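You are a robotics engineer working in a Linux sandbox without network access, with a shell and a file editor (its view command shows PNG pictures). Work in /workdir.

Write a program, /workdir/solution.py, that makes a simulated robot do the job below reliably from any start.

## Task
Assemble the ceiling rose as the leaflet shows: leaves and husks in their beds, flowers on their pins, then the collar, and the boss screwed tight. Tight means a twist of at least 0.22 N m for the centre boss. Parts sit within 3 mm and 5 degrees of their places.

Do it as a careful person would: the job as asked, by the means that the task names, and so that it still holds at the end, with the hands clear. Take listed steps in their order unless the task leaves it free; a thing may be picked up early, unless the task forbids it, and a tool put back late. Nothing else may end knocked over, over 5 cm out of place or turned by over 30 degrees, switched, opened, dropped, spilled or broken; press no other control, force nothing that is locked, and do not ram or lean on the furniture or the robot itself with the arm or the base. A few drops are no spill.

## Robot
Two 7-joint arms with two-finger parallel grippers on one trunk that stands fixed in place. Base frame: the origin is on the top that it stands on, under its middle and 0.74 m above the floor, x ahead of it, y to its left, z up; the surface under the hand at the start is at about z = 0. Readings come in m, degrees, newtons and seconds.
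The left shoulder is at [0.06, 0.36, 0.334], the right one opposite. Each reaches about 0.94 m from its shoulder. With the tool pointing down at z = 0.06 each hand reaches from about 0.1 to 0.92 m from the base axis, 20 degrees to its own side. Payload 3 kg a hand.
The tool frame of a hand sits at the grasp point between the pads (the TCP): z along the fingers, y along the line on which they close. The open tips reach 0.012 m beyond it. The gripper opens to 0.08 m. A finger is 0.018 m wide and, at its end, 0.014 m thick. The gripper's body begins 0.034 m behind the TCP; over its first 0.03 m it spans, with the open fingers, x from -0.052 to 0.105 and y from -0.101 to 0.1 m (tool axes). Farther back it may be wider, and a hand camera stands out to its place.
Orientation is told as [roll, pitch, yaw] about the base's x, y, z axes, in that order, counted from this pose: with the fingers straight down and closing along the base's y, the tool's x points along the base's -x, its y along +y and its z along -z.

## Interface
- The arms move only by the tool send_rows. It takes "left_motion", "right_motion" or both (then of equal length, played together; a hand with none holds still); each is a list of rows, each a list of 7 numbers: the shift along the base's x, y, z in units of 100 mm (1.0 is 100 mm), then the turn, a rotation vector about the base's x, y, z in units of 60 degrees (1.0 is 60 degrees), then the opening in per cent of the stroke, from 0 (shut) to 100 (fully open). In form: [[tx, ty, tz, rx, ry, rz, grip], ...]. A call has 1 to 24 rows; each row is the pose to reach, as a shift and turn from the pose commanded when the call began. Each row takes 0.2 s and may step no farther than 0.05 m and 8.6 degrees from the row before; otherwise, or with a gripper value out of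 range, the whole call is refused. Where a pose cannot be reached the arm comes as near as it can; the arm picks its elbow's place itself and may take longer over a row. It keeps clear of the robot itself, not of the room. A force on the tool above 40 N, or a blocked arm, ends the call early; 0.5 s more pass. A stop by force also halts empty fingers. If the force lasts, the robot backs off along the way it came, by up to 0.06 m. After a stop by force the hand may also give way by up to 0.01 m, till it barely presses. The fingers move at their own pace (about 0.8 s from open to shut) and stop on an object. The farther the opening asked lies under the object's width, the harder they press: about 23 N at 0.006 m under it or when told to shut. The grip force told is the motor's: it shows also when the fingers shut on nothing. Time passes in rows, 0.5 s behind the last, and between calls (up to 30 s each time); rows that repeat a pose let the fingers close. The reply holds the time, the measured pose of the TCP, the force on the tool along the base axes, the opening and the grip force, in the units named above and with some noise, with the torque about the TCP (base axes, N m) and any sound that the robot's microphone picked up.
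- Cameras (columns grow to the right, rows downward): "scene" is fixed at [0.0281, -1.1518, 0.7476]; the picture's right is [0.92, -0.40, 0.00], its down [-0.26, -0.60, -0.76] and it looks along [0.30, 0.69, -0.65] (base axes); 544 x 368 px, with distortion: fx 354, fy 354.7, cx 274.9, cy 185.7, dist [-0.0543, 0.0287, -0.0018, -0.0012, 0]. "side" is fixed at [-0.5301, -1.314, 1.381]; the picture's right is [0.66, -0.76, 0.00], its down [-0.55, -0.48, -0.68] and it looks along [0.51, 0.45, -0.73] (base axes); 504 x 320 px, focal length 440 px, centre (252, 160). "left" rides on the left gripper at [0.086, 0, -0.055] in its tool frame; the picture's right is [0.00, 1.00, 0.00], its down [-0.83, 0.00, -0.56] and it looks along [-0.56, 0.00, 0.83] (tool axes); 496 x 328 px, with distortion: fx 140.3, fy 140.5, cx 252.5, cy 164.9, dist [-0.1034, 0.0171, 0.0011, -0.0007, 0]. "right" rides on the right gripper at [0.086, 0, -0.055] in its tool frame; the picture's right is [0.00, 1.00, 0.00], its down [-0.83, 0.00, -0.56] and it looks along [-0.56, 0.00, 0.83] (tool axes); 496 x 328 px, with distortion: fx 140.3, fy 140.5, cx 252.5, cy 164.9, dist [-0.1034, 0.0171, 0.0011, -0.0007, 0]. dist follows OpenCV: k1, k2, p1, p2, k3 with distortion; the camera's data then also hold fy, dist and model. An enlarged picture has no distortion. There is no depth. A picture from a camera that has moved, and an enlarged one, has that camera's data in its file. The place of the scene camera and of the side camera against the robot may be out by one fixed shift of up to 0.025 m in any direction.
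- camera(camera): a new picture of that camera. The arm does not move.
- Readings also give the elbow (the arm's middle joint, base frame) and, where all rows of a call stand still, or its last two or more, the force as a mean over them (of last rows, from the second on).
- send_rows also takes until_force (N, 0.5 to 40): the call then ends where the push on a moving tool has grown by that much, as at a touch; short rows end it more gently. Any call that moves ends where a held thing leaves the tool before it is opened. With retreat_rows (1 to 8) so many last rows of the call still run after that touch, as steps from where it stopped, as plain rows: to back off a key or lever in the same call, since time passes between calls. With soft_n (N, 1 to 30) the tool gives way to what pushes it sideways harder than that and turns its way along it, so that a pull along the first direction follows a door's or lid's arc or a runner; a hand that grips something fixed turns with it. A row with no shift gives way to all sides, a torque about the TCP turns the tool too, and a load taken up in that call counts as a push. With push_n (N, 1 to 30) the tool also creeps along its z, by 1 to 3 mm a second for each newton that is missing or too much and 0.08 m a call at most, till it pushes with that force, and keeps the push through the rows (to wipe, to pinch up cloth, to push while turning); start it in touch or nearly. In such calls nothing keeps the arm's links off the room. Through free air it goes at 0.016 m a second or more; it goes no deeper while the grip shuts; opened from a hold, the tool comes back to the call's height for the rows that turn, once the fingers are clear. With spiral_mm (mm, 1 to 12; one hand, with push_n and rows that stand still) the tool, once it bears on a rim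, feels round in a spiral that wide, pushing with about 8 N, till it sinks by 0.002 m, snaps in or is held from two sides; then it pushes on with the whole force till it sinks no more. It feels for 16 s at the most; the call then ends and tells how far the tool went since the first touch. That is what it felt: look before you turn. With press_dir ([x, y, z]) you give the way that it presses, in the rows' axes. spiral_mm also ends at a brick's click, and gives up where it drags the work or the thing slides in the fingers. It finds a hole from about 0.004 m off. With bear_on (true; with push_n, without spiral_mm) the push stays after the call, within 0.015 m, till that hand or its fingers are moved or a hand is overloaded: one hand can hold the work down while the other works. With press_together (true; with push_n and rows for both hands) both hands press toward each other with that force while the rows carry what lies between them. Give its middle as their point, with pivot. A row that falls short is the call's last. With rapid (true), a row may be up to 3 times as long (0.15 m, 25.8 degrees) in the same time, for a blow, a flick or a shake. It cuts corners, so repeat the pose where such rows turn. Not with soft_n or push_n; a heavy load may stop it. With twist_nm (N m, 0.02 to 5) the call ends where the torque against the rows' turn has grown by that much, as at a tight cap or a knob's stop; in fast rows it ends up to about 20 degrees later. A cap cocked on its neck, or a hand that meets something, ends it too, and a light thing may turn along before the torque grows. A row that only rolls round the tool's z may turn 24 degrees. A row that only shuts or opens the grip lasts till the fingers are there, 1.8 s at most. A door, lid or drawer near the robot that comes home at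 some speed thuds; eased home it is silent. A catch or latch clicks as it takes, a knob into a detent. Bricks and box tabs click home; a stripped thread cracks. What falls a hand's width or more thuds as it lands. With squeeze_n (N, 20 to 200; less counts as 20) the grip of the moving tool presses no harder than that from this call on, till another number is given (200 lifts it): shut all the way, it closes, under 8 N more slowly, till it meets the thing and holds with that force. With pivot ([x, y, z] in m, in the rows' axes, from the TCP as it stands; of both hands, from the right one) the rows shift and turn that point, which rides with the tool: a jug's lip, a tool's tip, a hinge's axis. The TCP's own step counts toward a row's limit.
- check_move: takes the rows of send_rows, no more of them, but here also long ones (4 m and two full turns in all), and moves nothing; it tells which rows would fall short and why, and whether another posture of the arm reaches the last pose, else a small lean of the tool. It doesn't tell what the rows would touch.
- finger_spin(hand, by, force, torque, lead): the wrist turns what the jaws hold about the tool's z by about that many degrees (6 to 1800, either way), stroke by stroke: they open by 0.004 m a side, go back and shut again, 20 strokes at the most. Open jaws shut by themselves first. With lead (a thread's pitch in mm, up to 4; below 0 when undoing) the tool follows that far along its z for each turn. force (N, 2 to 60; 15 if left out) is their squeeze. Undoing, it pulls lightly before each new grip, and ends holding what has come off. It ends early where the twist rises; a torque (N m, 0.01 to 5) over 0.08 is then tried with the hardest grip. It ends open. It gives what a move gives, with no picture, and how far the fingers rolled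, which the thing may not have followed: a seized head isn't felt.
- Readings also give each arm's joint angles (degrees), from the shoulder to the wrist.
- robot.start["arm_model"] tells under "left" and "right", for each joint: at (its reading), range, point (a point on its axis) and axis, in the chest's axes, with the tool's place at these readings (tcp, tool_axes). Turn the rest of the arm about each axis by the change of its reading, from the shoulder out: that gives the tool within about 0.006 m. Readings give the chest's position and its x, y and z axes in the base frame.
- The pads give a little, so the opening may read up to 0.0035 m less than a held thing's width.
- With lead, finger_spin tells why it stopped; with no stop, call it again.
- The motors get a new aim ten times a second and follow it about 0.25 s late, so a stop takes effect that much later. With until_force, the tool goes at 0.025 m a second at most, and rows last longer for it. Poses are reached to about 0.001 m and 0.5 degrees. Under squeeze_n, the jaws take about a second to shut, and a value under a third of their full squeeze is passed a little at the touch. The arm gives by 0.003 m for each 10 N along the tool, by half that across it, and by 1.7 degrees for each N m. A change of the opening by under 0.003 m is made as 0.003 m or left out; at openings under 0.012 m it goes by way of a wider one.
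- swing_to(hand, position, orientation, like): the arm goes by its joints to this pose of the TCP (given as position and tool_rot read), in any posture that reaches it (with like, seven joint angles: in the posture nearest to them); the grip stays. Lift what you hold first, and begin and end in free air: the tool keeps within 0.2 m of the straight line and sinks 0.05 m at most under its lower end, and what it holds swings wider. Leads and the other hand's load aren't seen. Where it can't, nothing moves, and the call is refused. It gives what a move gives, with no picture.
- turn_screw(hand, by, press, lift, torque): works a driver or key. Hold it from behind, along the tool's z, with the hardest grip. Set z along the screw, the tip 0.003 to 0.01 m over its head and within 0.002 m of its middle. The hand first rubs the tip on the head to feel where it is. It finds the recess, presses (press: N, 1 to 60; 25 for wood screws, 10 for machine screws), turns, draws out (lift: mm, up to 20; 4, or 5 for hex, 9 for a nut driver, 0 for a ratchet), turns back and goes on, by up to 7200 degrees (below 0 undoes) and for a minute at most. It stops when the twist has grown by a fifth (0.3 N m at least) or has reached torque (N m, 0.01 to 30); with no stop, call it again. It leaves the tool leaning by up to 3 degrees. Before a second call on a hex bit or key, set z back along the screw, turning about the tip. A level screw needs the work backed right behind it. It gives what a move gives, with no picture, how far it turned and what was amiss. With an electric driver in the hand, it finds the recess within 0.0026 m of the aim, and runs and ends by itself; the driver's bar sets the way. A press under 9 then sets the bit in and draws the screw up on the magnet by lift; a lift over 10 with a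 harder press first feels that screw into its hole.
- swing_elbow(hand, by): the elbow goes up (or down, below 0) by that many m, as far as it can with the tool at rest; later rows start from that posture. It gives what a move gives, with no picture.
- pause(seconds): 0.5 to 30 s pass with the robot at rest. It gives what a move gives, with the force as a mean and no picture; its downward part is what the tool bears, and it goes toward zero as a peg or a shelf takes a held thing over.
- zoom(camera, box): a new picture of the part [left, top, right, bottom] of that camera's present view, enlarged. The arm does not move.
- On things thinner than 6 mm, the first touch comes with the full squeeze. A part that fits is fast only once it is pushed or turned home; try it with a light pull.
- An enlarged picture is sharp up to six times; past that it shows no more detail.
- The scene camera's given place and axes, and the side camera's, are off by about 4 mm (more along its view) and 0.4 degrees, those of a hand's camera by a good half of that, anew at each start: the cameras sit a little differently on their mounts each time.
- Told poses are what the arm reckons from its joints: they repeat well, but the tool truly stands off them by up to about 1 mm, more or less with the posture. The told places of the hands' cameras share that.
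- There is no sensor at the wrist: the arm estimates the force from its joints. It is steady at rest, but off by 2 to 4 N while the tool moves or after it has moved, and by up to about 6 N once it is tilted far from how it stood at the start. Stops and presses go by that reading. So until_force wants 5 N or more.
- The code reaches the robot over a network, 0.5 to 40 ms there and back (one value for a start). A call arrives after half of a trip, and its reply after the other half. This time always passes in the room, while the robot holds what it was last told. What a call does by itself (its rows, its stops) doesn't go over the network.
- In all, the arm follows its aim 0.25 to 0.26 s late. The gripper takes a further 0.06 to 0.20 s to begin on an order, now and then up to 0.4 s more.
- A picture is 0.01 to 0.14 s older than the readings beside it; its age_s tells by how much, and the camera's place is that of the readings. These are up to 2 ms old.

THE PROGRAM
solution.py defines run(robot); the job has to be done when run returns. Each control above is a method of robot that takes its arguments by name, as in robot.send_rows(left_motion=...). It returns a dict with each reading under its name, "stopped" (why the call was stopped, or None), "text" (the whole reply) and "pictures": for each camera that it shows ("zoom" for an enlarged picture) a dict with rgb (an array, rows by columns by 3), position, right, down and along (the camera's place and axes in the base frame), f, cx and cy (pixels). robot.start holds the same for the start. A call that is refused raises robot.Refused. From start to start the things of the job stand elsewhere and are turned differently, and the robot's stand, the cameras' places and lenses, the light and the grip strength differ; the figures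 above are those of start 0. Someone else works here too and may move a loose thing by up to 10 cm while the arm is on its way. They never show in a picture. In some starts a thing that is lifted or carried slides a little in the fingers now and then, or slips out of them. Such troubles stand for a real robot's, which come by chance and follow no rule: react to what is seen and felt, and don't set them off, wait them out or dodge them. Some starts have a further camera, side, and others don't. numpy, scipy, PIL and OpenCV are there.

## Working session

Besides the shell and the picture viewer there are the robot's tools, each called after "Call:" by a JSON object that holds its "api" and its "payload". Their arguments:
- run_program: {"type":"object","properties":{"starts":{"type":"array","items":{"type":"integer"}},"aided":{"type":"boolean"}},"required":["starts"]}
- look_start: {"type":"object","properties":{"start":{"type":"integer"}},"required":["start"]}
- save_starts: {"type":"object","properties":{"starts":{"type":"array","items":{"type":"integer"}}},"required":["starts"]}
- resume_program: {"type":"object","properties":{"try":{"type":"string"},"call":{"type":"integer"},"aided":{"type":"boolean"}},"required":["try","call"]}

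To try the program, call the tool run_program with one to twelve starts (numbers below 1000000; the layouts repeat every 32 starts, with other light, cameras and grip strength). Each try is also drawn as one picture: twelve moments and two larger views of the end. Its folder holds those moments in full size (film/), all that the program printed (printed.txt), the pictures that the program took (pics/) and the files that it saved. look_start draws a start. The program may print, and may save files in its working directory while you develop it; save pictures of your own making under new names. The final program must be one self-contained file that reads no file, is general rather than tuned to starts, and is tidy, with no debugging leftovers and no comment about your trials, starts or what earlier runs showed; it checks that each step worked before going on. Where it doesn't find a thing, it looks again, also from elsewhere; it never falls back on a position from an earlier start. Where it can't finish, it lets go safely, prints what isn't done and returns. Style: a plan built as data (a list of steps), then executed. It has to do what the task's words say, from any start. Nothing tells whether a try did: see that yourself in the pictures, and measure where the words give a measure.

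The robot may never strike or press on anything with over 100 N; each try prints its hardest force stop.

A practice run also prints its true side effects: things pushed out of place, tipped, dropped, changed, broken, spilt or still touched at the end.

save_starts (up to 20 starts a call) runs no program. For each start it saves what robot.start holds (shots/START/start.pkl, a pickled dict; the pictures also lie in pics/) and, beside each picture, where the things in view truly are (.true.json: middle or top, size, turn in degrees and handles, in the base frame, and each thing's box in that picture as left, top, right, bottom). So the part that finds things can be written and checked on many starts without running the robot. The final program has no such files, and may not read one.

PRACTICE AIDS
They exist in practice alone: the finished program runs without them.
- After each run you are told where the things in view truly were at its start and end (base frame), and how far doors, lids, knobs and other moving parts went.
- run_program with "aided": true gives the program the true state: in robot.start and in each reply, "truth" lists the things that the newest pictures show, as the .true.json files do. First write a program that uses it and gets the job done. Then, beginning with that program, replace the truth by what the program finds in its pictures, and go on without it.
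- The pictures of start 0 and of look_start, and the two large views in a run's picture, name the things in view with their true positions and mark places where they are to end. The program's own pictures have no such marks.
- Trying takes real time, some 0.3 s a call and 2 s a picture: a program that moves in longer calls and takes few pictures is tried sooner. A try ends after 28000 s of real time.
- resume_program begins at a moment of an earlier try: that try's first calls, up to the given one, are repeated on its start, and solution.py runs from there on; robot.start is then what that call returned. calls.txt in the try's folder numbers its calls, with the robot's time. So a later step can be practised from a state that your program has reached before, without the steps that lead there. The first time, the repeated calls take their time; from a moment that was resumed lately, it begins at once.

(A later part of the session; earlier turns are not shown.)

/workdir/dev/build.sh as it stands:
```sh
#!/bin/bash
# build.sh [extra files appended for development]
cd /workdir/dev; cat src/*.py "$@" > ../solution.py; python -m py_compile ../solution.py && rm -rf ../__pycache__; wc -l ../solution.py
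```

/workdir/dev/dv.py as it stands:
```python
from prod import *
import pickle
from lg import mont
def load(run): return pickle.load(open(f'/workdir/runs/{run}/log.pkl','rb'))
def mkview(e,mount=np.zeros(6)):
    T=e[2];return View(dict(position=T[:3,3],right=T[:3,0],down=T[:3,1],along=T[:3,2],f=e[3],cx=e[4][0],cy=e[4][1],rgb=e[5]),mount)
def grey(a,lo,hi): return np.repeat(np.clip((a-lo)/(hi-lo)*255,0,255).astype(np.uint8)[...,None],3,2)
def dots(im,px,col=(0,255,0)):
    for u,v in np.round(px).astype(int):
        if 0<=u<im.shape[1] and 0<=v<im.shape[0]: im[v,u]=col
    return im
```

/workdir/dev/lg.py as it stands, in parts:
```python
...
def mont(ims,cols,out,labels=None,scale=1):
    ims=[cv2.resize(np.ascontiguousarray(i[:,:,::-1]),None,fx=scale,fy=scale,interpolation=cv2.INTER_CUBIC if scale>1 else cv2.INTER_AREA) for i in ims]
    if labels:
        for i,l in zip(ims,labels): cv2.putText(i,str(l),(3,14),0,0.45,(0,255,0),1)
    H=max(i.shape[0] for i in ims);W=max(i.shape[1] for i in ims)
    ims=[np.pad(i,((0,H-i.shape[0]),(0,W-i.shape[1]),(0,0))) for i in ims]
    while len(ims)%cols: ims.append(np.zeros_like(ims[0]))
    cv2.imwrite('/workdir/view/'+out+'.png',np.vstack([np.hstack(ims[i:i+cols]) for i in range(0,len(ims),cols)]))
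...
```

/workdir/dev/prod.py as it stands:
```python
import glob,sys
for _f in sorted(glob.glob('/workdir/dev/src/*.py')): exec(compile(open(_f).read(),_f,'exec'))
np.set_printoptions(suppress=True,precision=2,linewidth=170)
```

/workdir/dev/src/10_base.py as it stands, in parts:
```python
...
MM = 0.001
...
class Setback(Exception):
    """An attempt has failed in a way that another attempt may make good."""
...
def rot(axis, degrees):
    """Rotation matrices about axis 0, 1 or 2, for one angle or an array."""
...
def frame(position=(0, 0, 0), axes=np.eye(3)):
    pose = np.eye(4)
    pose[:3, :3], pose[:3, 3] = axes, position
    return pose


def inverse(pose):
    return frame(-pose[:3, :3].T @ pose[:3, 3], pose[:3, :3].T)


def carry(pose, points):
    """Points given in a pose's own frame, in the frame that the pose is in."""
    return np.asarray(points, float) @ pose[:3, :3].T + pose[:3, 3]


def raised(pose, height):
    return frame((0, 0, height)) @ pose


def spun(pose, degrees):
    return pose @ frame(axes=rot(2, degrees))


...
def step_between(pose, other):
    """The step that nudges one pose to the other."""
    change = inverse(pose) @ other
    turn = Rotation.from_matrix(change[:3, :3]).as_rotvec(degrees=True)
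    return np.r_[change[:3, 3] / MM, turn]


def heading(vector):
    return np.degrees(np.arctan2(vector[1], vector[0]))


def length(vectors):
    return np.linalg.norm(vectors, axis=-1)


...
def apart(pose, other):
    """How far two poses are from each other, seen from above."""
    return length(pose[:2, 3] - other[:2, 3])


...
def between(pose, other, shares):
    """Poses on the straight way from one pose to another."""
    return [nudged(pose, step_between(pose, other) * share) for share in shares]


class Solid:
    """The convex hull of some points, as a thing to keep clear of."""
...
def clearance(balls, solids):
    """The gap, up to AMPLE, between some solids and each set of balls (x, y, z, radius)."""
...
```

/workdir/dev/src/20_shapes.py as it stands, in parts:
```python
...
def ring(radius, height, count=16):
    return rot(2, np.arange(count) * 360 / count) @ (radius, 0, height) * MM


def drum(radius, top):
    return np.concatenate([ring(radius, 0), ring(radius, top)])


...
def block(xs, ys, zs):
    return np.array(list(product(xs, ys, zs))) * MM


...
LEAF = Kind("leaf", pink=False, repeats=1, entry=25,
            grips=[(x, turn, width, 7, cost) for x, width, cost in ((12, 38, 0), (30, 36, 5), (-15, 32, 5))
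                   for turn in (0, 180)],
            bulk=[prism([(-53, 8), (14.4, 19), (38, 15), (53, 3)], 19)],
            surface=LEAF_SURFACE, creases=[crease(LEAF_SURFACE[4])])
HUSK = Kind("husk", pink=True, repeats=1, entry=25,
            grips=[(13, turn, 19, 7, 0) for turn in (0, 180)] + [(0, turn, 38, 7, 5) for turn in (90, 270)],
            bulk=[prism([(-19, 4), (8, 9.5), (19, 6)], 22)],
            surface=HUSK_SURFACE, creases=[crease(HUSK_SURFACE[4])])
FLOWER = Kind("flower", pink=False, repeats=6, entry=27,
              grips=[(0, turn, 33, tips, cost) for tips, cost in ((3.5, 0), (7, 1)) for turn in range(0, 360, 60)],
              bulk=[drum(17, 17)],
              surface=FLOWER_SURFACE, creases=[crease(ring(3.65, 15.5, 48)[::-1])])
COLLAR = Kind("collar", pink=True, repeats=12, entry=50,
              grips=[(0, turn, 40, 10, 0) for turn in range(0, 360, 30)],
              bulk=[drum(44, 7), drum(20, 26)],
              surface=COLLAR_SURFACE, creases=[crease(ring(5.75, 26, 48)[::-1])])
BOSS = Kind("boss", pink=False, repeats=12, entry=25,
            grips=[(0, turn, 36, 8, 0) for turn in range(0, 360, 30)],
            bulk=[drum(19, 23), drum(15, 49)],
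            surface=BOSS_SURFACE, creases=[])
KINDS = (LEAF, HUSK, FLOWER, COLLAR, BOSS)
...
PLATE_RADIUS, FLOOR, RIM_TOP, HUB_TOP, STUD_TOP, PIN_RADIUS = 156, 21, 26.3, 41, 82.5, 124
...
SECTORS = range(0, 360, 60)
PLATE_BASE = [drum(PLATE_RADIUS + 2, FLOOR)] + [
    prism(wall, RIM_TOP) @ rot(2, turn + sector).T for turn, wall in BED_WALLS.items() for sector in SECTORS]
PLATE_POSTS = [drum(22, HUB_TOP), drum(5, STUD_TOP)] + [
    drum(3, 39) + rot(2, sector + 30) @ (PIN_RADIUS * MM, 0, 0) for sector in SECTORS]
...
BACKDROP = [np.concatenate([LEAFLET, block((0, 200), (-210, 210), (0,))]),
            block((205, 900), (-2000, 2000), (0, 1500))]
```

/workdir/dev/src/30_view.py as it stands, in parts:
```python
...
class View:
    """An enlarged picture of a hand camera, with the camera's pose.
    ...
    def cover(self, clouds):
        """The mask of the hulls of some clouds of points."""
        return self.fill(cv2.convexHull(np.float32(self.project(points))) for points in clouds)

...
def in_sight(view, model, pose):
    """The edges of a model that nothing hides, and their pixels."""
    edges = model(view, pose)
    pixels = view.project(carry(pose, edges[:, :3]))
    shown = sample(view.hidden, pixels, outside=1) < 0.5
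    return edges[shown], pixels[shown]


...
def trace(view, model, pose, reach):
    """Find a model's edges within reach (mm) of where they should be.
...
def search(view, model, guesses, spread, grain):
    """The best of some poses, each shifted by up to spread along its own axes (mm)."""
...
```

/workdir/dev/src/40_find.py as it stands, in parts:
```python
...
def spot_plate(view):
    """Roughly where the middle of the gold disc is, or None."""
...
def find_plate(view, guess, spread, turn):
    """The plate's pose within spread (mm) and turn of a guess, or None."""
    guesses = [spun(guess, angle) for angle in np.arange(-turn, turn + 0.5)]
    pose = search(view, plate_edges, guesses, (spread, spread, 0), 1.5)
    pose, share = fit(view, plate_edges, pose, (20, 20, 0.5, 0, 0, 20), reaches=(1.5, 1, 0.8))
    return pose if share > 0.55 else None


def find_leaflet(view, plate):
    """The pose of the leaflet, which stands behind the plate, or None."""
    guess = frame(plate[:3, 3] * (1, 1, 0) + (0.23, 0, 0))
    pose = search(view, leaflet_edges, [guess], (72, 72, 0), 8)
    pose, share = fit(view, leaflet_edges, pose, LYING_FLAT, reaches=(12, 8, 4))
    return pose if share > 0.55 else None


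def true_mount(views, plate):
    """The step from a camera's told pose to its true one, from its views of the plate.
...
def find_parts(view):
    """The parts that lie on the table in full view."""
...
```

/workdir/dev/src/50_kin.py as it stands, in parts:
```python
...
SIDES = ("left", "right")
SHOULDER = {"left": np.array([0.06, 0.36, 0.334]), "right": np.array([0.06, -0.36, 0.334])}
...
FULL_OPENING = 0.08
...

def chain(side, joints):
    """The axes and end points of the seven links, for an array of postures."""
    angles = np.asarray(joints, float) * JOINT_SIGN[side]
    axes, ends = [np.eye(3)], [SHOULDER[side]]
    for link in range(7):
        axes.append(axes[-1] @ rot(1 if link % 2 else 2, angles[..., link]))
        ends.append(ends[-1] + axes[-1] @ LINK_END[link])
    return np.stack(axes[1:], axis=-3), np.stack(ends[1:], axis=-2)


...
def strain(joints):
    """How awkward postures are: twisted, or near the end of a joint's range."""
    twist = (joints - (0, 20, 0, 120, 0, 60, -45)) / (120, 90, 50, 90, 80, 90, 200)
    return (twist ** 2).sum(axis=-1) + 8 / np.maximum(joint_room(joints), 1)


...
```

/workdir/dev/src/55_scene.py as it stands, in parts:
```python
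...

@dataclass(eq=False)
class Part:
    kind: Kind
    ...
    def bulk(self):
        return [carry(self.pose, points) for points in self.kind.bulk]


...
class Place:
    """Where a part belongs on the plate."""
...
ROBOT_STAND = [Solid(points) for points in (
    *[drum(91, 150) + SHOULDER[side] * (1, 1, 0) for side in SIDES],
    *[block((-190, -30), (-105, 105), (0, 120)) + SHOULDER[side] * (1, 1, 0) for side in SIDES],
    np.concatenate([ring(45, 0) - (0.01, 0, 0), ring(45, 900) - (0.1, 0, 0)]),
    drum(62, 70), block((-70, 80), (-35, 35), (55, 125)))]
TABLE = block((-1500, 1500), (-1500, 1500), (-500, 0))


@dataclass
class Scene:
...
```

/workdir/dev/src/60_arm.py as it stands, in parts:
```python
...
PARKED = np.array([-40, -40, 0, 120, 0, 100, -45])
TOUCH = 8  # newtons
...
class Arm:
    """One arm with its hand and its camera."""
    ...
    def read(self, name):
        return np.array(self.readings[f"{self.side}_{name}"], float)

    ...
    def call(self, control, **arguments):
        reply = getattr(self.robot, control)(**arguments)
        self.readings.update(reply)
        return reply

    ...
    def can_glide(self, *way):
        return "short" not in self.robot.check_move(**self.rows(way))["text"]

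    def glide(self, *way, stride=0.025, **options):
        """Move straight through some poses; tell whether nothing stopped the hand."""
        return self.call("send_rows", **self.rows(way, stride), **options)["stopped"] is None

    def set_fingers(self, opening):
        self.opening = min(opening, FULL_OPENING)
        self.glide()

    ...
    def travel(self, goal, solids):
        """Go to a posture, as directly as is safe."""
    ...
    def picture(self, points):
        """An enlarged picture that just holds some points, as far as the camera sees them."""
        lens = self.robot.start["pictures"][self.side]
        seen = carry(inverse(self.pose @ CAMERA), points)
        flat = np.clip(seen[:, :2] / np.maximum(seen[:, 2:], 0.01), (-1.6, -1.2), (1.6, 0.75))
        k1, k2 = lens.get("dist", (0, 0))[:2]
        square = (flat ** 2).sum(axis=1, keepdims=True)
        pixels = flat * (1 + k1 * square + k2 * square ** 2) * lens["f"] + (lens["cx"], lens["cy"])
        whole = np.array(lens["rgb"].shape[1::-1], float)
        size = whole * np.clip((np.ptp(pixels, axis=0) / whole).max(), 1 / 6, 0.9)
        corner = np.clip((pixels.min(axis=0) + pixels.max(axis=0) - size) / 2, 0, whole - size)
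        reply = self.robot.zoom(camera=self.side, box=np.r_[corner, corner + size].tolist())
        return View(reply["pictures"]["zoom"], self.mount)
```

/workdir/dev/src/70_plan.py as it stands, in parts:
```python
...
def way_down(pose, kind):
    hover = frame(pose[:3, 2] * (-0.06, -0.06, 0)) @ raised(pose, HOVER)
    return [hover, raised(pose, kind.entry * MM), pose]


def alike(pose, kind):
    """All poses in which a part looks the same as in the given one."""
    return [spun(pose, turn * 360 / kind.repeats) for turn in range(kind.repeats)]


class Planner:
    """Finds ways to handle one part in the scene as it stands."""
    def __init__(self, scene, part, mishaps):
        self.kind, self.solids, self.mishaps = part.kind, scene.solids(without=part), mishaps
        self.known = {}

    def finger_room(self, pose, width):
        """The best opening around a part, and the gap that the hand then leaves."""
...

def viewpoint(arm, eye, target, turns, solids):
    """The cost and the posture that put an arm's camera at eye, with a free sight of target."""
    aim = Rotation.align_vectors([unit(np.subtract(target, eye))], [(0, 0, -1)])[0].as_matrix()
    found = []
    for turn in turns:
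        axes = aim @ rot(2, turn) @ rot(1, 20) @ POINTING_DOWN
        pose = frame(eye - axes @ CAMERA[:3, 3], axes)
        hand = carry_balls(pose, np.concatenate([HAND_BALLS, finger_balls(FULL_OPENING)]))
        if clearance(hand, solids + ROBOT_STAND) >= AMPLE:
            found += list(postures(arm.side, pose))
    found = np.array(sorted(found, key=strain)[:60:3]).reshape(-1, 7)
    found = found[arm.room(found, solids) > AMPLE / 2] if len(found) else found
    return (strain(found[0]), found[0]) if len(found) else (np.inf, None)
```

```bash
cd /workdir/dev/src && cat > 80_job.py <<'E'
# ------------------------------------------------------------------- the work

IN_HAND = (3, 1, 1, 0.5, 3, 8)    # the slack of a part between the fingers


class Job:
    """The steps of the job. Each checks its own result and raises Setback if that is wrong."""

    def __init__(self, robot):
        readings = dict(robot.start)
        self.arms = [Arm(robot, side, readings) for side in SIDES]
        self.scene = Scene()
        self.mishaps = []    # arms and tool poses that have gone wrong
        self.surveys = 0

    # Moving and looking

    def go(self, arm, joints):
        solids = self.scene.solids()
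        for other in self.arms:
            if other is not arm and abs(other.read("joint angles") - PARKED).max() > 10:
                other.travel(PARKED, solids)
        arm.travel(joints, solids)

    def look_from(self, eye, target, points, turns=(0, 180), arms=None):
        """A view of some points from the given eye, or None if no camera gets there."""
        solids = self.scene.solids()
        for arm in arms or sorted(self.arms, key=lambda arm: length(SHOULDER[arm.side] - eye)):
            joints = viewpoint(arm, np.array(eye), target, turns, solids)
            if joints is not None:
                try:
                    self.go(arm, joints)
                except Setback:
                    continue
                arm.set_fingers(arm.opening if arm.load else FULL_OPENING)
                return arm.picture(points)
        return None

    def note_parts(self, view):
        """Bring the list of loose parts up to date with a view. Gives those that it shows."""
        scene = self.scene
        view.hidden |= view.cover([carry(scene.plate, PLATE_BASE[0]), carry(scene.leaflet, BACKDROP[0])])
        shown = []
        for part in find_parts(view):
            if not scene.in_work_area(part.pose):
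                continue
            same = [known for known in scene.loose if apart(known.pose, part.pose) < 15 * MM]
            if same and same[0].kind is part.kind:
                same[0].pose, part = part.pose, same[0]
            scene.loose = [known for known in scene.loose if known not in same] + [part]
            shown.append(part)
        return shown

    def note_plate(self, arm, place):
        """Measure the plate anew around one of its places."""
        scene = self.scene
        view = arm.picture(carry(scene.plate @ place.offset, ring(75, 0)))
        view.hidden |= view.cover(scene.on_plate())
        plate = find_plate(view, scene.plate, 4.5, 2)
        if plate is None:
            self.locate_plate()
            raise Setback("the plate is not where it was")
        scene.plate = plate

    def note_load(self, arm):
        """Measure how the part lies in the hand."""
        load = arm.load
        if arm.read("finger_gap") < 6 * MM:
            arm.load = None
            raise Setback(f"the {load.kind.name} has slipped out of the fingers")
        held = arm.pose @ load.pose
        view = arm.picture(carry(held, np.concatenate(load.kind.bulk) * 1.3))
        model = partial(part_edges, load.kind)
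        pose = search(view, model, [spun(held, turn) for turn in range(-12, 13, 3)], (4, 4, 0), 1)
        pose, share = fit(view, model, pose, IN_HAND, expected=held, reaches=(2, 1.2, 0.6))
        load.pose = inverse(arm.pose) @ pose

    # Taking stock

    def lift_hands(self):
        for arm in self.arms:
            if not arm.glide(raised(arm.pose, max(0.4 - arm.pose[2, 3], 0))):
                raise Setback(f"the {arm.side} hand does not rise")

    def locate_plate(self):
        for y in (-0.15, 0.25, -0.5):
            view = self.look_from((0.33, y, 0.5), (0.33, y, 0), block((100, 560), (-520, 520), (0,)) + (0, y, 0))
            middle = spot_plate(view) if view else None
            if middle is None:
                continue
            view = self.look_from(middle + (0, -np.copysign(0.15, middle[1]), 0.36), middle,
                                  ring(170, FLOOR) + middle, turns=range(0, 360, 90))
            plate = find_plate(view, frame(middle), 12, 30) if view else None
            if plate is not None:
                self.scene.plate = plate
                return
        raise Setback("the backplate is not to be seen")

    def locate_leaflet(self):
        middle = self.scene.plate[:3, 3]
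        for y in (0, 0.1, -0.1):
            view = self.look_from(middle + (0.1, y, 0.48), middle + (0.2, 0, 0),
                                  block((100, 350), (-300, 300), (0, 100)) + middle)
            self.scene.leaflet = find_leaflet(view, self.scene.plate) if view else None
            if self.scene.leaflet is not None:
                return
        raise Setback("the leaflet is not to be seen")

    def check_camera(self, side):
        """Find how a hand's camera sits on its mount, from views of the plate from several sides."""
        arm, plate = self.arms[SIDES.index(side)], self.scene.plate
        views = []
        for bearing, distance, height, turn in CAMERA_STATIONS:
            eye = plate[:3, 3] + rot(2, bearing) @ (distance, 0, height)
            target = plate[:3, 3] if turn == 180 else eye * (1, 1, 0)
            view = self.look_from(eye, target, carry(plate, ring(145, FLOOR)), [bearing + turn], [arm])
            if view:
                view.hidden |= view.cover(self.scene.on_plate())
                views.append(view)
            if len(views) == 6:
                break
        arm.mount, self.scene.plate = true_mount(views, plate)

    def survey(self):
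        """Look over the table on both sides of the plate, each time from other places."""
        middle = self.scene.plate[:3, 3] + rot(2, 130 * self.surveys) @ (0.06 * bool(self.surveys), 0, 0)
        self.surveys += 1
        for row, y in enumerate((-0.45, -0.15, 0.15, 0.45)):
            for eye, x in ((-0.05, -0.16), (0.12, 0.2))[::(-1) ** row]:
                self.look_over(middle + (x, y, 0), middle + (eye, y, 0.45))

    def look_over(self, spot, eye):
        view = self.look_from(eye, spot, block((-200, 200), (-250, 250), (0,)) + spot)
        if view:
            self.note_parts(view)

    # Handling the parts

    def choose(self, place):
        """The next move toward filling a place: straight there, or to a better spot on the table."""
        scene, goal = self.scene, self.scene.plate @ place.offset
        parts = sorted((part for part in scene.loose if part.kind is place.kind),
                       key=lambda part: apart(part.pose, goal))
        planners = [(part, Planner(scene, part, self.mishaps)) for part in parts]
        for relay, (part, planner) in product((False, True), planners):
            move = (planner.relay if relay else planner.move)(self.arms, part, alike(goal, place.kind))
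            if move:
                return move
        self.survey()
        raise Setback(f"no {place.kind.name} was to be had")

    def lower(self, arm, way):
        """Go down a way from its hover, the last part with care. Tells whether nothing was in the way."""
        if not arm.can_glide(*way):
            self.mishaps.append((arm.side, way[-1]))
            raise Setback(f"the {arm.side} arm does not reach down there")
        halfway = between(*way[:2], [0.6])[0]
        return arm.glide(way[0], halfway, stride=0.015) and arm.glide(*way[1:], stride=0.005, until_force=TOUCH)

    def rise(self, arm, kind):
        arm.glide(*way_down(arm.pose, kind)[1::-1], stride=0.015)

    def pick(self, move):
        arm, part, grasp = move.arm, move.part, move.grasp
        kind, expected = part.kind, part.pose
        self.go(arm, move.pick.joints)
        arm.set_fingers(FULL_OPENING)
        if part not in self.note_parts(arm.picture(carry(expected, ring(100, 0)))):
            self.scene.forget(part)
            spot = expected[:3, 3]
            self.look_over(spot, (np.clip(spot[0], 0.28, 0.45), spot[1], 0.45))
            raise Setback(f"a {kind.name} is not where it was")
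        pose = part.pose @ grasp.pose
        pose = min((pose @ grasp.pose for pose in alike(part.pose, kind)),
                   key=lambda pose: length(step_between(arm.pose, pose)[3:]))
        opening, gap = Planner(self.scene, part, self.mishaps).finger_room(pose, grasp.width)
        if gap < MM or length(step_between(arm.pose, pose)[3:]) > 10:
            raise Setback(f"a {kind.name} has to be taken another way")
        arm.set_fingers(opening)
        if self.lower(arm, way_down(pose, kind)):
            arm.set_fingers(0)
            if abs(arm.read("finger_gap") - grasp.width) < 6 * MM:
                arm.load = Part(kind, inverse(arm.pose) @ pose @ inverse(grasp.pose))
                self.scene.forget(part)
        if not arm.load:
            arm.set_fingers(opening)
        self.rise(arm, kind)
        if not arm.load:
            self.mishaps.append((arm.side, pose))
            raise Setback(f"the fingers did not get hold of a {kind.name}")

    def put(self, arm, goal, place=None):
        """Set the load down in the goal pose: on the table, or in a place on the plate."""
        load, kind = arm.load, arm.load.kind
        width = float(arm.read("finger_gap")) + MM
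        reach = Planner(self.scene, load, self.mishaps).best_reach(
            arm, [pose @ inverse(load.pose) for pose in alike(goal, kind)], width)
        if not reach:
            raise Setback(f"the {kind.name} cannot be set down as it is held")
        self.go(arm, reach.joints)
        arm.glide(reach.way[0])
        if place:
            self.note_plate(arm, place)
            goal = self.scene.plate @ place.offset
        self.note_load(arm)
        pose = min((pose @ inverse(load.pose) for pose in alike(goal, kind)),
                   key=lambda pose: length(step_between(arm.pose, pose)[3:]))
        self.lower(arm, way_down(raised(pose, -0.3 * MM), kind))
        self.note_load(arm)
        if kind is BOSS and place:
            return
        arm.set_fingers(min(reach.opening, width + 8 * MM))
        arm.load = None
        self.rise(arm, kind)

    def fit_part(self, place):
        for _ in range(3):
            move = self.choose(place)
            self.pick(move)
            if move.goal[2, 3] > 5 * MM:
                self.put(move.arm, move.goal, place)
                self.scene.filled.append(place)
                move.arm.picture(carry(self.scene.plate @ place.offset, ring(60, 0)))
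                return
            self.put(move.arm, move.goal)
            self.scene.loose.append(Part(place.kind, move.goal))


E
cat > 90_run.py <<'E'
# ------------------------------------------------------------------- the plan

@dataclass
class Step:
    title: str
    action: object
    details: tuple = ()
    tries: int = 3


def make_plan():
    def place(kind, bearing, radius, height, turn):
        return Place(kind, frame(rot(2, bearing) @ (radius, 0, height) * MM, rot(2, turn)))

    places = ([place(LEAF, sector, 82, FLOOR, sector) for sector in SECTORS]
              + [place(HUSK, sector + 30, 79, FLOOR, sector + 30) for sector in SECTORS]
              + [place(FLOWER, sector + 30, PIN_RADIUS, FLOOR, 0) for sector in SECTORS])
    return [Step("lift the hands", Job.lift_hands),
            Step("find the backplate", Job.locate_plate),
            Step("find the leaflet", Job.locate_leaflet),
            *[Step(f"check the {side} camera", Job.check_camera, (side,)) for side in SIDES],
            Step("find the parts", Job.survey),
            *[Step(f"fit {place.kind.name} {count % 6 + 1}", Job.fit_part, (place,), tries=4)
              for count, place in enumerate(places)],
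            Step("fit the collar", Job.fit_part, (place(COLLAR, 0, 0, HUB_TOP, 0),), tries=4),
            Step("fit the boss", Job.fit_part, (place(BOSS, 0, 0, STUD_TOP - 8, 0),), tries=4)]


def carry_out(job, step):
    for _ in range(step.tries):
        try:
            step.action(job, *step.details)
            return True
        except Setback as setback:
            print(f"{step.title}: {setback}")
    return False


def run(robot):
    job, plan = Job(robot), make_plan()
    while plan and carry_out(job, plan[0]):
        plan.pop(0)
    if plan:
        print("Not done: " + "; ".join(step.title for step in plan))
    return job
E
python - <<'E'
s=open('55_scene.py').read()
a=s.index("@dataclass\nclass Scene")
s=s[:a]+'''# From the plate: what else stands on the bench, low at first and then taller.
NEIGHBOURS = [block((-500, 500), (550, 1500), (0, 40)), block((-500, 500), (630, 1500), (0, 300))]
UNSEEN_BACKDROP = [block((450, 1500), (-1500, 1500), (0, 280)), block((690, 1500), (-1500, 1500), (0, 1500))]


@dataclass
class Scene:
    """What is known of the table."""
    plate: np.ndarray = None
    leaflet: np.ndarray = None
    loose: list = field(default_factory=list)     # parts that wait
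    filled: list = field(default_factory=list)    # places that hold their part

    def forget(self, part):
        self.loose = [other for other in self.loose if other is not part]

    def in_work_area(self, pose):
        return -0.65 < pose[1, 3] - self.plate[1, 3] < 0.58

    def on_plate(self):
        """Clouds of points for all that stands up from the plate."""
        return ([carry(self.plate, points) for points in PLATE_POSTS]
                + [carry(self.plate @ place.offset, points) for place in self.filled for points in place.kind.bulk])

    def solids(self, without=None):
        clouds = [TABLE] + [points for part in self.loose if part is not without for points in part.bulk()]
        clouds += UNSEEN_BACKDROP if self.leaflet is None else [carry(self.leaflet, points) for points in BACKDROP]
        if self.plate is not None:
            clouds += [carry(self.plate, points) for points in PLATE_BASE] + self.on_plate()
            clouds += [points + self.plate[:3, 3] for points in NEIGHBOURS]
        return [Solid(points) for points in clouds]


'''
s=s.replace("(-500, 0))\n\n\n# From","(-500, 0))\n# From")
open('55_scene.py','w').write(s)
s=open('70_plan.py').read()
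s=s.replace('''

def viewpoint(''','''
    def best_reach(self, arm, poses, width):
        reaches = [self.reach(arm, pose, width) for pose in poses]
        return min(filter(None, reaches), key=lambda reach: reach.cost, default=None)

    def free_spots(self):
        """Poses on the table with room all round, the handiest first."""
        spots = block(range(200, 601, 40), range(-560, 481, 40), (0,)) + (0, self.plate[1, 3], 0)
        radius = length(self.kind.surface[..., :2]).max() + 0.025
        balls = np.c_[spots + (0, 0, 0.02), np.full(len(spots), radius)]
        gaps = clearance(balls[:, None], self.solids[1:] + ROBOT_STAND)
        costs = length(spots - (0.4, 0.4 * self.plate[1, 3], 0)) - 5 * gaps
        return [[frame(spots[index], rot(2, turn)) for turn in range(0, 360, 30)]
                for index in np.argsort(costs) if gaps[index] > 0][:12:3]

    def relay(self, arms, part, goals):
        """A move to a spot on the table from which the part can be brought to one of the goals."""
        for poses in self.free_spots():
            while poses:
                move = self.move(arms, part, poses)
                if not move:
                    break
                if self.move(arms, Part(self.kind, move.goal), goals):
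                    return move
                poses = [pose for pose in poses if pose is not move.goal]
        return None


# Where a camera looks at the plate from: bearing, distance, height, and the hand's turn from the bearing.
CAMERA_STATIONS = [(270, 0.1, 0.22, 180), (315, 0.17, 0.26, 270), (0, 0.08, 0.42, 180), (45, 0.17, 0.26, 90),
                   (90, 0.1, 0.22, 180), (90, 0.17, 0.26, 270), (270, 0.17, 0.26, 90), (180, 0.1, 0.22, 180),
                   (45, 0.11, 0.25, 180), (135, 0.12, 0.36, 180), (315, 0.11, 0.25, 180), (90, 0.2, 0.3, 90)]


def viewpoint(''')
s=s.replace("self.known = {}","self.plate, self.known = scene.plate, {}")
s=s.replace('"""The cost and the posture that put an arm\'s camera at eye, with a free sight of target."""','"""The posture that puts an arm\'s camera at eye with a free sight of target, or None."""')
s=s.replace("return (strain(found[0]), found[0]) if len(found) else (np.inf, None)","return found[0] if len(found) and strain(found[0]) < 7 else None")
open('70_plan.py','w').write(s)
s=open('60_arm.py').read()
s=s.replace('''        return View(reply["pictures"]["zoom"], self.mount)
''','''        view = View(reply["pictures"]["zoom"], self.mount)
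        finger = FINGER + (0, self.read("finger_gap") / 2, 0)
        view.hidden = view.cover(carry(self.pose, points) for points in (finger, finger * (1, -1, 1), PALM))
        return view
''')
open('60_arm.py','w').write(s)
s=open('50_kin.py').read()
s=s.replace('''

def chain(''','''# What the hand hides from its camera.
FINGER = np.concatenate([block((-10, 10), (0, 15), (12,)), block((-12, 12), (0, 28), (-20, -40))])
PALM = block((0, 20), (-105, 105), (-33, -50))


def chain(''',1)
open('50_kin.py','w').write(s)
s=open('80_job.py').read()
s=s.replace('''        view.hidden |= view.cover(scene.on_plate())
        plate = find''','''        held = [carry(arm.pose, points) for points in arm.load.bulk()] if arm.load else []
        view.hidden |= view.cover(scene.on_plate() + held)
        plate = find''').replace("        pose = part.pose @ grasp.pose\n","")
open('80_job.py','w').write(s)
E
cd ..; cat > rec.py <<'E'


# ---- development recorder
import pickle,sys,time,copy,traceback
LOG=[];TR=[];_S={}
np.set_printoptions(suppress=True,precision=1,linewidth=200)
def tr(*a): TR.append(f"{_S['job'].arms[0].readings['time_s']:.0f}s #{_S.get('n',0)} "+' '.join(str(x) for x in a))
def _wrap(cls,name,after=None,before=None):
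    f=getattr(cls,name)
    def g(self,*a,**k):
        b=before(self,*a,**k) if before else None
        r=f(self,*a,**k)
        if after: after(self,r,b,*a,**k)
        return r
    setattr(cls,name,g)
def _state():
    sc=_S['job'].scene
    return dict(plate=sc.plate,leaflet=sc.leaflet,loose=[(p.kind.name,p.pose) for p in sc.loose],filled=[(p.kind.name,p.offset) for p in sc.filled])
class _Rob:
    def __init__(s,r): s._r=r;s.start=r.start;s.Refused=r.Refused
    def __getattr__(s,n):
        def f(**k):
            _S['n']=_S.get('n',0)+1
            try: r=getattr(s._r,n)(**k)
            except s.Refused as e: tr('REFUSED',n,str(e)[:150],np.array(k.get('like',[])));raise
            if n=='zoom': _S['pic']=r['pictures']['zoom'];_S['truth']=r.get('truth')
            x=[l for l in r['text'].split('\n') if not l.startswith(('left_','right_','left joints','right joints','chest','time','every row'))]
            if n!='zoom' and (x or r.get('stopped')): tr(n,r.get('stopped'),x)
            return r
        return f
def _pic(arm,v,b,*a,**k):
    fr=sys._getframe(2);tag=fr.f_code.co_name+'<'+fr.f_back.f_code.co_name
    LOG.append(dict(tag=tag,side=arm.side,pic=_S['pic'],mount=arm.mount,hidden=np.packbits(v.hidden),tool=arm.pose,gap=float(arm.read('finger_gap')),load=arm.load and (arm.load.kind.name,arm.load.pose),points=a[0],truth=_S['truth'],n=_S['n'],q={s:arm.readings[s+'_joint angles'] for s in SIDES},**_state()))
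_wrap(Arm,'picture',_pic)
_wrap(Job,'__init__',lambda s,*a:_S.update(job=s))
_wrap(Job,'check_camera',lambda s,r,b,side:tr('mount',side,s.arms[SIDES.index(side)].mount.round(2).tolist(),s.scene.plate[:2,3]/MM,round(heading(s.scene.plate[:,0]),2)))
_wrap(Job,'survey',lambda s,*a:tr('survey',[sum(p.kind is k for p in s.scene.loose) for k in KINDS]))
_wrap(Job,'choose',lambda s,m,*a:tr('==',m.part.kind.name,m.arm.side,m.part.pose[:2,3]/MM,'->',m.goal[:3,3]/MM,'pitch',round(np.degrees(np.arcsin(m.grasp.pose[2,0]))),'cost',round(m.cost,1)))
_wrap(Job,'note_load',lambda s,r,b,arm,*a,**k:tr(f' load p{len(LOG)-1}',step_between(b,arm.load.pose),'gap',arm.read('finger_gap')/MM),lambda s,arm,*a,**k:arm.load.pose)
_wrap(Job,'note_plate',lambda s,r,b,*a:tr(f' plate p{len(LOG)-1}',step_between(b,s.scene.plate)[[0,1,2,5]]),lambda s,*a:s.scene.plate)
_wrap(Job,'lower',lambda s,r,b,arm,way:tr(' lower',r,(arm.pose[:3,3]-way[-1][:3,3])/MM,'F',arm.read('force')-b),lambda s,arm,way:arm.read('force'))
_run=run;_print=print
def print(*a): tr('PRINT',*a);_print(*a)
def run(robot):
    try:
        _run(_Rob(robot))
        if 'extra' in globals(): extra(_S['job'])
    finally:
        tr('cpu',round(time.process_time()));pickle.dump(LOG,open('log.pkl','wb'));open('trace.txt','w').write('\n'.join(TR)+'\n')
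E
cat > exp5.py <<'E'
def extra(job):
    for arm in job.arms:
        if arm.load and arm.load.kind is BOSS:
            tr('boss z',(arm.pose@arm.load.pose)[2,3]/MM,arm.readings['text'][-900:].replace('\n',' ') if 0 else '')
            for k in range(3):
                arm.glide(spun(arm.pose,40),push_n=5);tr('turn',arm.pose[:3,3]/MM,arm.read('force'),arm.read('torque').tolist(),arm.read('joint angles'))
            arm.picture(carry(job.scene.plate,drum(45,120)))
            for k in range(6):
                r=arm.call('finger_spin',hand=arm.side,by=1800 if k else 360,force=20,torque=0.3,lead=1.5);tr('spin',arm.pose[:3,3]/MM,arm.read('force'),arm.read('torque').tolist(),arm.read('finger_gap'),[(a,b) for a,b in r.items() if not a.startswith(('left','right','chest','text','pict','truth'))])
                arm.picture(carry(job.scene.plate,drum(60,100)))
                if 'twist' in r['text'] or 'torque' in str(r['stopped']): break
E
./build.sh rec.py exp5.py
```

```text
1365 ../solution.py
```

Call:
{"api": "run_program", "payload": {"starts": [27], "aided": true}}

```text
start 27: the program ran to its end; ended at 572 s after 385 calls; force stops 1, the hardest at 40 N; side effects: none; picture: runs/009_start27/film.png
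truly, at the start (base frame, m): rose backplate middle [0.355, -0.015, 0.041], turned -90.0 degrees; long plaster leaf middle [0.116, 0.135, 0.01], turned -7.0 degrees; small plaster husk middle [0.623, -0.385, 0.011], turned -103.0 degrees; plaster flower middle [0.224, -0.214, 0.008], turned 77.0 degrees; long plaster leaf middle [0.217, 0.251, 0.01], turned -31.0 degrees; small plaster husk middle [0.246, -0.296, 0.011], turned -84.0 degrees; plaster flower middle [0.579, -0.292, 0.008], turned 144.0 degrees; long plaster leaf middle [0.365, 0.426, 0.01], turned -77.0 degrees; small plaster husk middle [0.404, -0.21, 0.011], turned 138.0 degrees; plaster flower middle [0.196, -0.458, 0.008], turned -85.0 degrees; long plaster leaf middle [0.366, 0.197, 0.01], turned -13.0 degrees; small plaster husk middle [0.226, -0.362, 0.011], turned 62.0 degrees; plaster flower middle [0.286, -0.365, 0.008], turned 21.0 degrees; long plaster leaf middle [0.559, 0.258, 0.01], turned -162.0 degrees; small plaster husk middle [0.586, -0.453, 0.011], turned 82.0 degrees; plaster flower middle [0.361, -0.288, 0.008], turned -155.0 degrees
truly, at the end (base frame, m): rose backplate middle [0.355, -0.015, 0.041], turned -90.0 degrees; long plaster leaf middle [0.246, 0.271, 0.016], turned -46.0 degrees; small plaster husk middle [0.623, -0.385, 0.011], turned -103.0 degrees; plaster flower middle [0.224, -0.214, 0.008], turned 77.0 degrees; long plaster leaf middle [0.217, 0.251, 0.01], turned -31.0 degrees; small plaster husk middle [0.246, -0.296, 0.011], turned -84.0 degrees; plaster flower middle [0.579, -0.292, 0.008], turned 144.0 degrees; long plaster leaf middle [0.353, 0.066, 0.036], turned 78.0 degrees; small plaster husk middle [0.404, -0.21, 0.011], turned 138.0 degrees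; plaster flower middle [0.196, -0.458, 0.008], turned -85.0 degrees; long plaster leaf middle [0.285, 0.027, 0.034], turned 147.0 degrees; small plaster husk middle [0.226, -0.362, 0.011], turned 62.0 degrees; plaster flower middle [0.286, -0.365, 0.008], turned 21.0 degrees; long plaster leaf middle [0.596, 0.271, 0.01], turned -162.0 degrees; small plaster husk middle [0.586, -0.453, 0.011], turned 82.0 degrees; plaster flower middle [0.361, -0.288, 0.008], turned -155.0 degrees
fit leaf 1: the plate is not where it was
fit leaf 1: a leaf is not where it was
fit leaf 2: the plate is not where it was
fit leaf 2: a leaf is not where it was
fit leaf 3: no leaf was to be had
fit leaf 3: no leaf was to be had
fit leaf 3: no leaf was to be had
fit leaf 4: no leaf was to be had
fit leaf 4: no leaf was to be had
fit leaf 4: no leaf was to be had
fit leaf 4: no leaf was to be had
Not done: fit leaf 4; fit leaf 5; fit leaf 6; fit husk 1; fit husk 2; fit husk 3; fit husk 4; fit husk 5; fit husk 6; fit flower 1; fit flower 2; fit flower 3; fit flower 4; fit flower 5; fit flower 6; fit the collar; fit the boss
```

```bash
cd /workdir/dev; cut -c1-220 ../runs/009_start27/trace.txt | head -50; cat >> dv.py <<'E'
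KIND={k.name:k for k in KINDS}
def rv(e):
    v=View(e['pic'],e['mount']);v.hidden=np.unpackbits(e['hidden'])[:v.shape[0]*v.shape[1]].reshape(v.shape);v.rgb=(255*(e['pic']['rgb']/255.)**.75).astype(np.uint8);return v
def scene_of(e): return Scene(e['plate'],e['leaflet'],[Part(KIND[k],p) for k,p in e['loose']],[Place(KIND[k],p) for k,p in e['filled']])
def overlay(v,model,pose,reach=.8,col=(0,255,0)):
    dots(v.rgb,in_sight(v,model,pose)[1],(255,0,0));dots(v.rgb,trace(v,model,pose,reach)[1],col);return v.rgb
E
python - <<'E'
from dv import *
L=load('009_start27');I=[i for i,e in enumerate(L) if not e['tag'].startswith('look_from')][:12]
ims=[]
for i in I:
    v=rv(L[i]);v.rgb[cv2.Canny(v.hidden*255,9,9)>0]=(0,255,255);ims.append(v.rgb)
mont(ims,3,'a',labels=[f"{i} {L[i]['tag']}" for i in I],scale=.9)
E
```

```text
50s #34 mount left [0.1, -2.09, 1.01, 0.02, 0.11, 0.09] [355.3 -14.5] -30.02
81s #53 mount right [0.67, -1.12, 5.67, 0.08, -0.01, -0.26] [355.5 -15.2] -29.84
124s #79 survey [4, 6, 7, 1, 1]
124s #79 == leaf right [117. 135.] -> [426.7 -56.   21.1] pitch 10 cost 4.6
139s #87  lower True [-0.6  0.6 -0.2] F [-1.4  0.  -0.5]
155s #99 PRINT fit leaf 1: the plate is not where it was
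155s #99 == leaf right [216.7 251.7] -> [426.4 -56.9  21. ] pitch 10 cost 5.0
172s #107 PRINT fit leaf 1: a leaf is not where it was
172s #107 == leaf left [536.6 404.4] -> [426.4 -56.9  21. ] pitch 0 cost 4.7
185s #114  lower True [-0.2  0.8  0.5] F [ 0.8 -2.2 -0.7]
195s #120  plate p30 [-1.6  0.7 -0.4  0. ]
195s #121  load p31 [ 2.1 -4.3  0.7  0.2  0.7 11. ] gap 37.0
197s #124 send_rows stopped in row 12 (left hand): the force on the tool changed by as much as was asked; the commanded pose now lies on the row's line, as far along as the tool got ["stopped in row 12 (left hand): the f
200s #124  lower False [ 0.8 -0.6  6.5] F [ 0.  -2.5  2.1]
200s #125  load p32 [ -1.3   5.1   0.6  -0.1   1.5 -10.5] gap 37.0
203s #128 == leaf right [559.7 259.3] -> [425.4  26.5  20.6] pitch 32 cost 19.6
220s #137  lower True [ 0.   0.5 -0.7] F [ 2.3 -1.1 -1.2]
238s #150 PRINT fit leaf 2: the plate is not where it was
238s #150 == leaf right [559.4 258.1] -> [354.9  66.6  21.1] pitch 32 cost 13.0
258s #160 PRINT fit leaf 2: a leaf is not where it was
258s #160 == leaf left [365.2 426. ] -> [354.9  66.6  21.1] pitch 10 cost 6.7
268s #167  lower True [-0.4 -0.1 -0.5] F [ 1.1 -1.2  1.1]
275s #172  plate p41 [ 0.5  0.6 -0.2 -0.1]
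275s #173  load p42 [ 2.  -2.6  0.9  0.1 -0.4 11.9] gap 36.5
278s #176 send_rows stopped in row 12 (left hand): the force on the tool passed its limit at 40 N (the readings are from after the stop); the commanded pose is now the measured one ['stops so far: 1, the hardest at 40 N'
281s #176  lower False [-0.3 -0.   6.8] F [0.  2.2 4. ]
281s #177  load p43 [  0.5   1.7  -0.7  -0.1  -0.2 -12.3] gap 36.5
281s #178 send_rows None ['stops so far: 1, the hardest at 40 N']
282s #179 send_rows None ['stops so far: 1, the hardest at 40 N']
284s #181 swing_to None ['stops so far: 1, the hardest at 40 N']
287s #182 swing_to None ['stops so far: 1, the hardest at 40 N']
289s #183 send_rows None ['stops so far: 1, the hardest at 40 N']
290s #185 swing_to None ['stops so far: 1, the hardest at 40 N']
292s #186 send_rows None ['stops so far: 1, the hardest at 40 N']
293s #188 swing_to None ['stops so far: 1, the hardest at 40 N']
296s #189 swing_to None ['stops so far: 1, the hardest at 40 N']
296s #190 send_rows None ['stops so far: 1, the hardest at 40 N']
297s #192 swing_to None ['stops so far: 1, the hardest at 40 N']
299s #193 send_rows None ['stops so far: 1, the hardest at 40 N']
300s #195 swing_to None ['stops so far: 1, the hardest at 40 N']
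303s #196 swing_to None ['stops so far: 1, the hardest at 40 N']
306s #197 send_rows None ['stops so far: 1, the hardest at 40 N']
307s #199 swing_to None ['stops so far: 1, the hardest at 40 N']
308s #200 send_rows None ['stops so far: 1, the hardest at 40 N']
309s #202 swing_to None ['stops so far: 1, the hardest at 40 N']
311s #203 swing_to None ['stops so far: 1, the hardest at 40 N']
312s #204 send_rows None ['stops so far: 1, the hardest at 40 N']
312s #206 swing_to None ['stops so far: 1, the hardest at 40 N']
315s #207 send_rows None ['stops so far: 1, the hardest at 40 N']
317s #208 survey [1, 6, 8, 1, 2]
```

View /workdir/view/a.png

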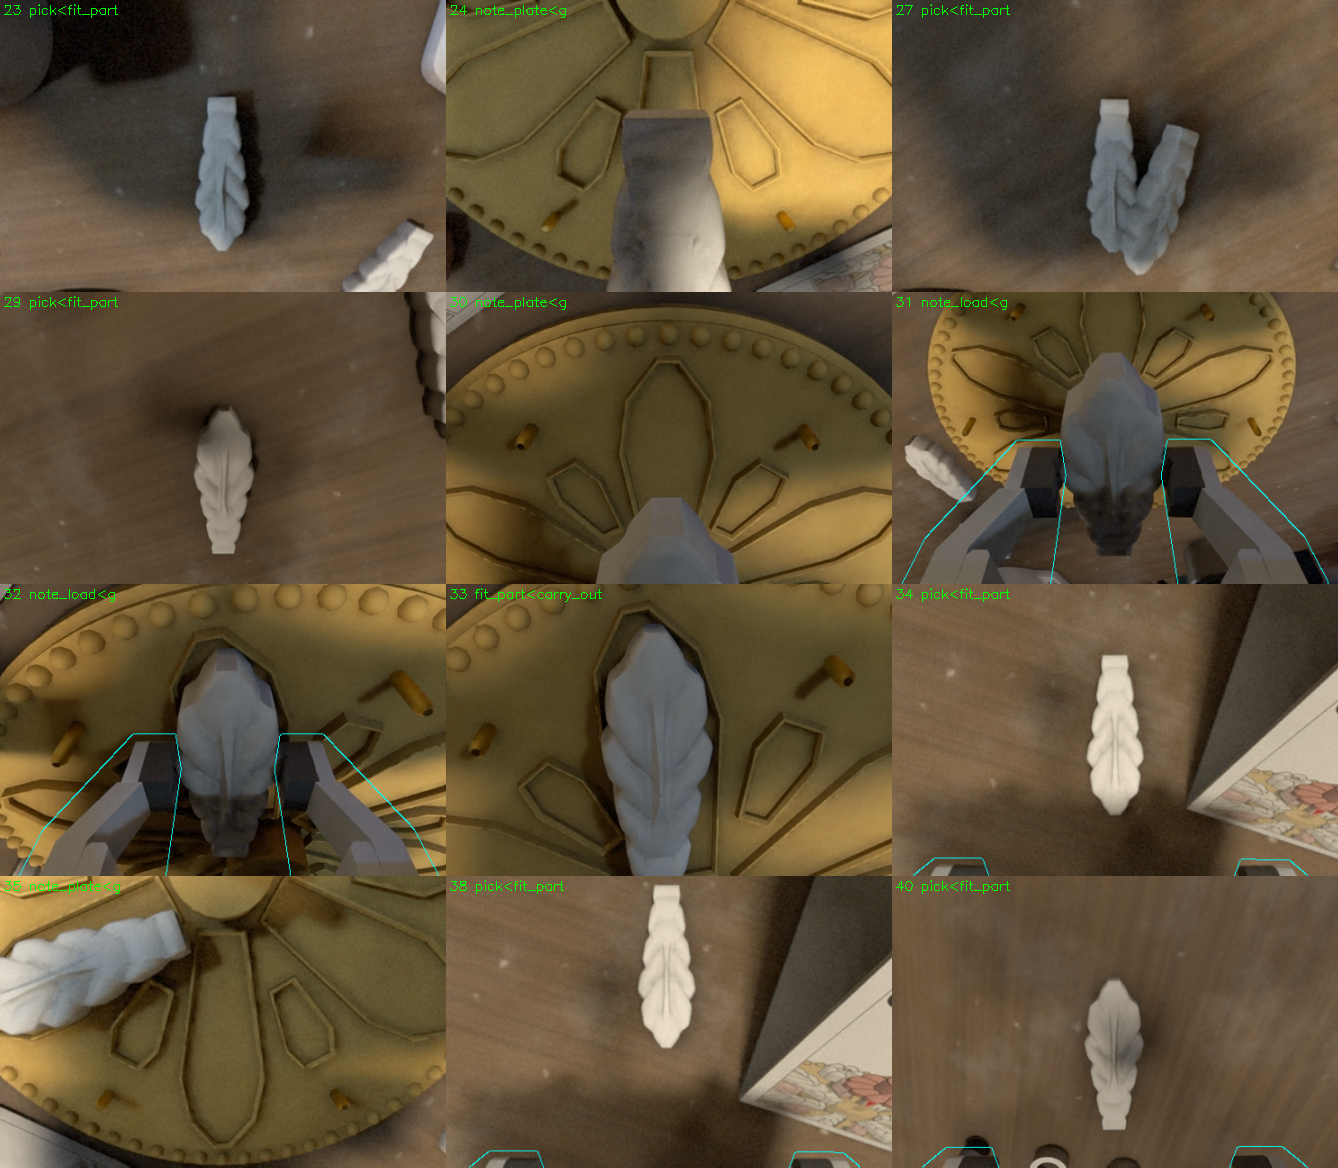

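```bash
cd /workdir/dev && sed -i "s/'time','every row')/'time','every row','stops so far','stopped in')/; s/tr(n,r.get('stopped'),x)/tr(n,str(r.get('stopped'))[:95],x)/" rec.py; export OMP_NUM_THREADS=1 OPENBLAS_NUM_THREADS=1; python - <<'E'
from dv import *
L=load('009_start27');ims=[]
true=frame((.355,-.015,0),rot(2,-30))
for i in (24,35,30,41):
    e=L[i];v=rv(e);sc=scene_of(e);held=[carry(e['tool']@e['load'][1],p) for p in LEAF.bulk];v.hidden|=v.cover(sc.on_plate()+held)
    p=search(v,plate_edges,[spun(true,a) for a in (-2,-1,0,1,2)],(4.5,4.5,0),1.5);print(step_between(true,p))
    p,sh=fit(v,plate_edges,true,(20,20,3,0,0,20),reaches=(1.5,1,.8));print(i,step_between(true,p),sh,len(in_sight(v,plate_edges,p)[0]))
    if i!=41: ims.append(overlay(v,plate_edges,p))
for i in range(15,23):
    e=L[i];v=rv(e);v.hidden|=v.cover([carry(e['plate'],PLATE_BASE[0]),carry(e['leaflet'],BACKDROP[0])]);P=find_parts(v)
    print(i,[(p.kind.name,*p.pose[:2,3].round(2).tolist(),round(float(trace(v,partial(part_edges,p.kind),p.pose,.8)[2]),2)) for p in P if not p.kind.pink])
    for p in P: overlay(v,partial(part_edges,p.kind),p.pose)
    if i in(19,21,22): ims.append(v.rgb)
mont(ims,3,'a')
E
```

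```text
[ 0.  0.  0.  0.  0. -2.]
24 [0. 0. 0. 0. 0. 0.] 0.0 0
[1.5  0.05 0.   0.   0.   2.  ]
35 [0. 0. 0. 0. 0. 0.] 0.0 0
[0. 0. 0. 0. 0. 0.]
30 [-0.96  0.17 -0.58  0.   -0.    0.  ] 0.9615384615384616 182
[0. 0. 0. 0. 0. 0.]
41 [ 0.02  0.37 -0.23 -0.    0.   -0.01] 0.9150326797385621 153
15 [('flower', 0.36, -0.29, 0.72), ('boss', 0.33, -0.43, 0.87), ('flower', 0.32, -0.52, 0.86), ('flower', 0.29, -0.36, 0.84), ('flower', 0.22, -0.21, 0.77), ('flower', 0.2, -0.46, 0.86)]
16 [('flower', 0.58, -0.29, 0.71)]
17 [('flower', 0.58, -0.29, 0.94)]
18 [('flower', 0.36, -0.29, 0.88), ('boss', 0.33, -0.43, 0.9), ('flower', 0.29, -0.37, 0.93), ('flower', 0.22, -0.21, 0.89)]
19 [('leaf', 0.22, 0.25, 0.92), ('leaf', 0.12, 0.13, 0.95)]
20 [('leaf', 0.54, 0.4, 1.0), ('leaf', 0.56, 0.26, 0.95)]
21 [('flower', 0.39, 0.53, 0.59), ('leaf', 0.54, 0.4, 1.0), ('leaf', 0.56, 0.26, 0.93)]
22 [('boss', 0.27, 0.63, 0.6), ('leaf', 0.22, 0.25, 0.94)]
```

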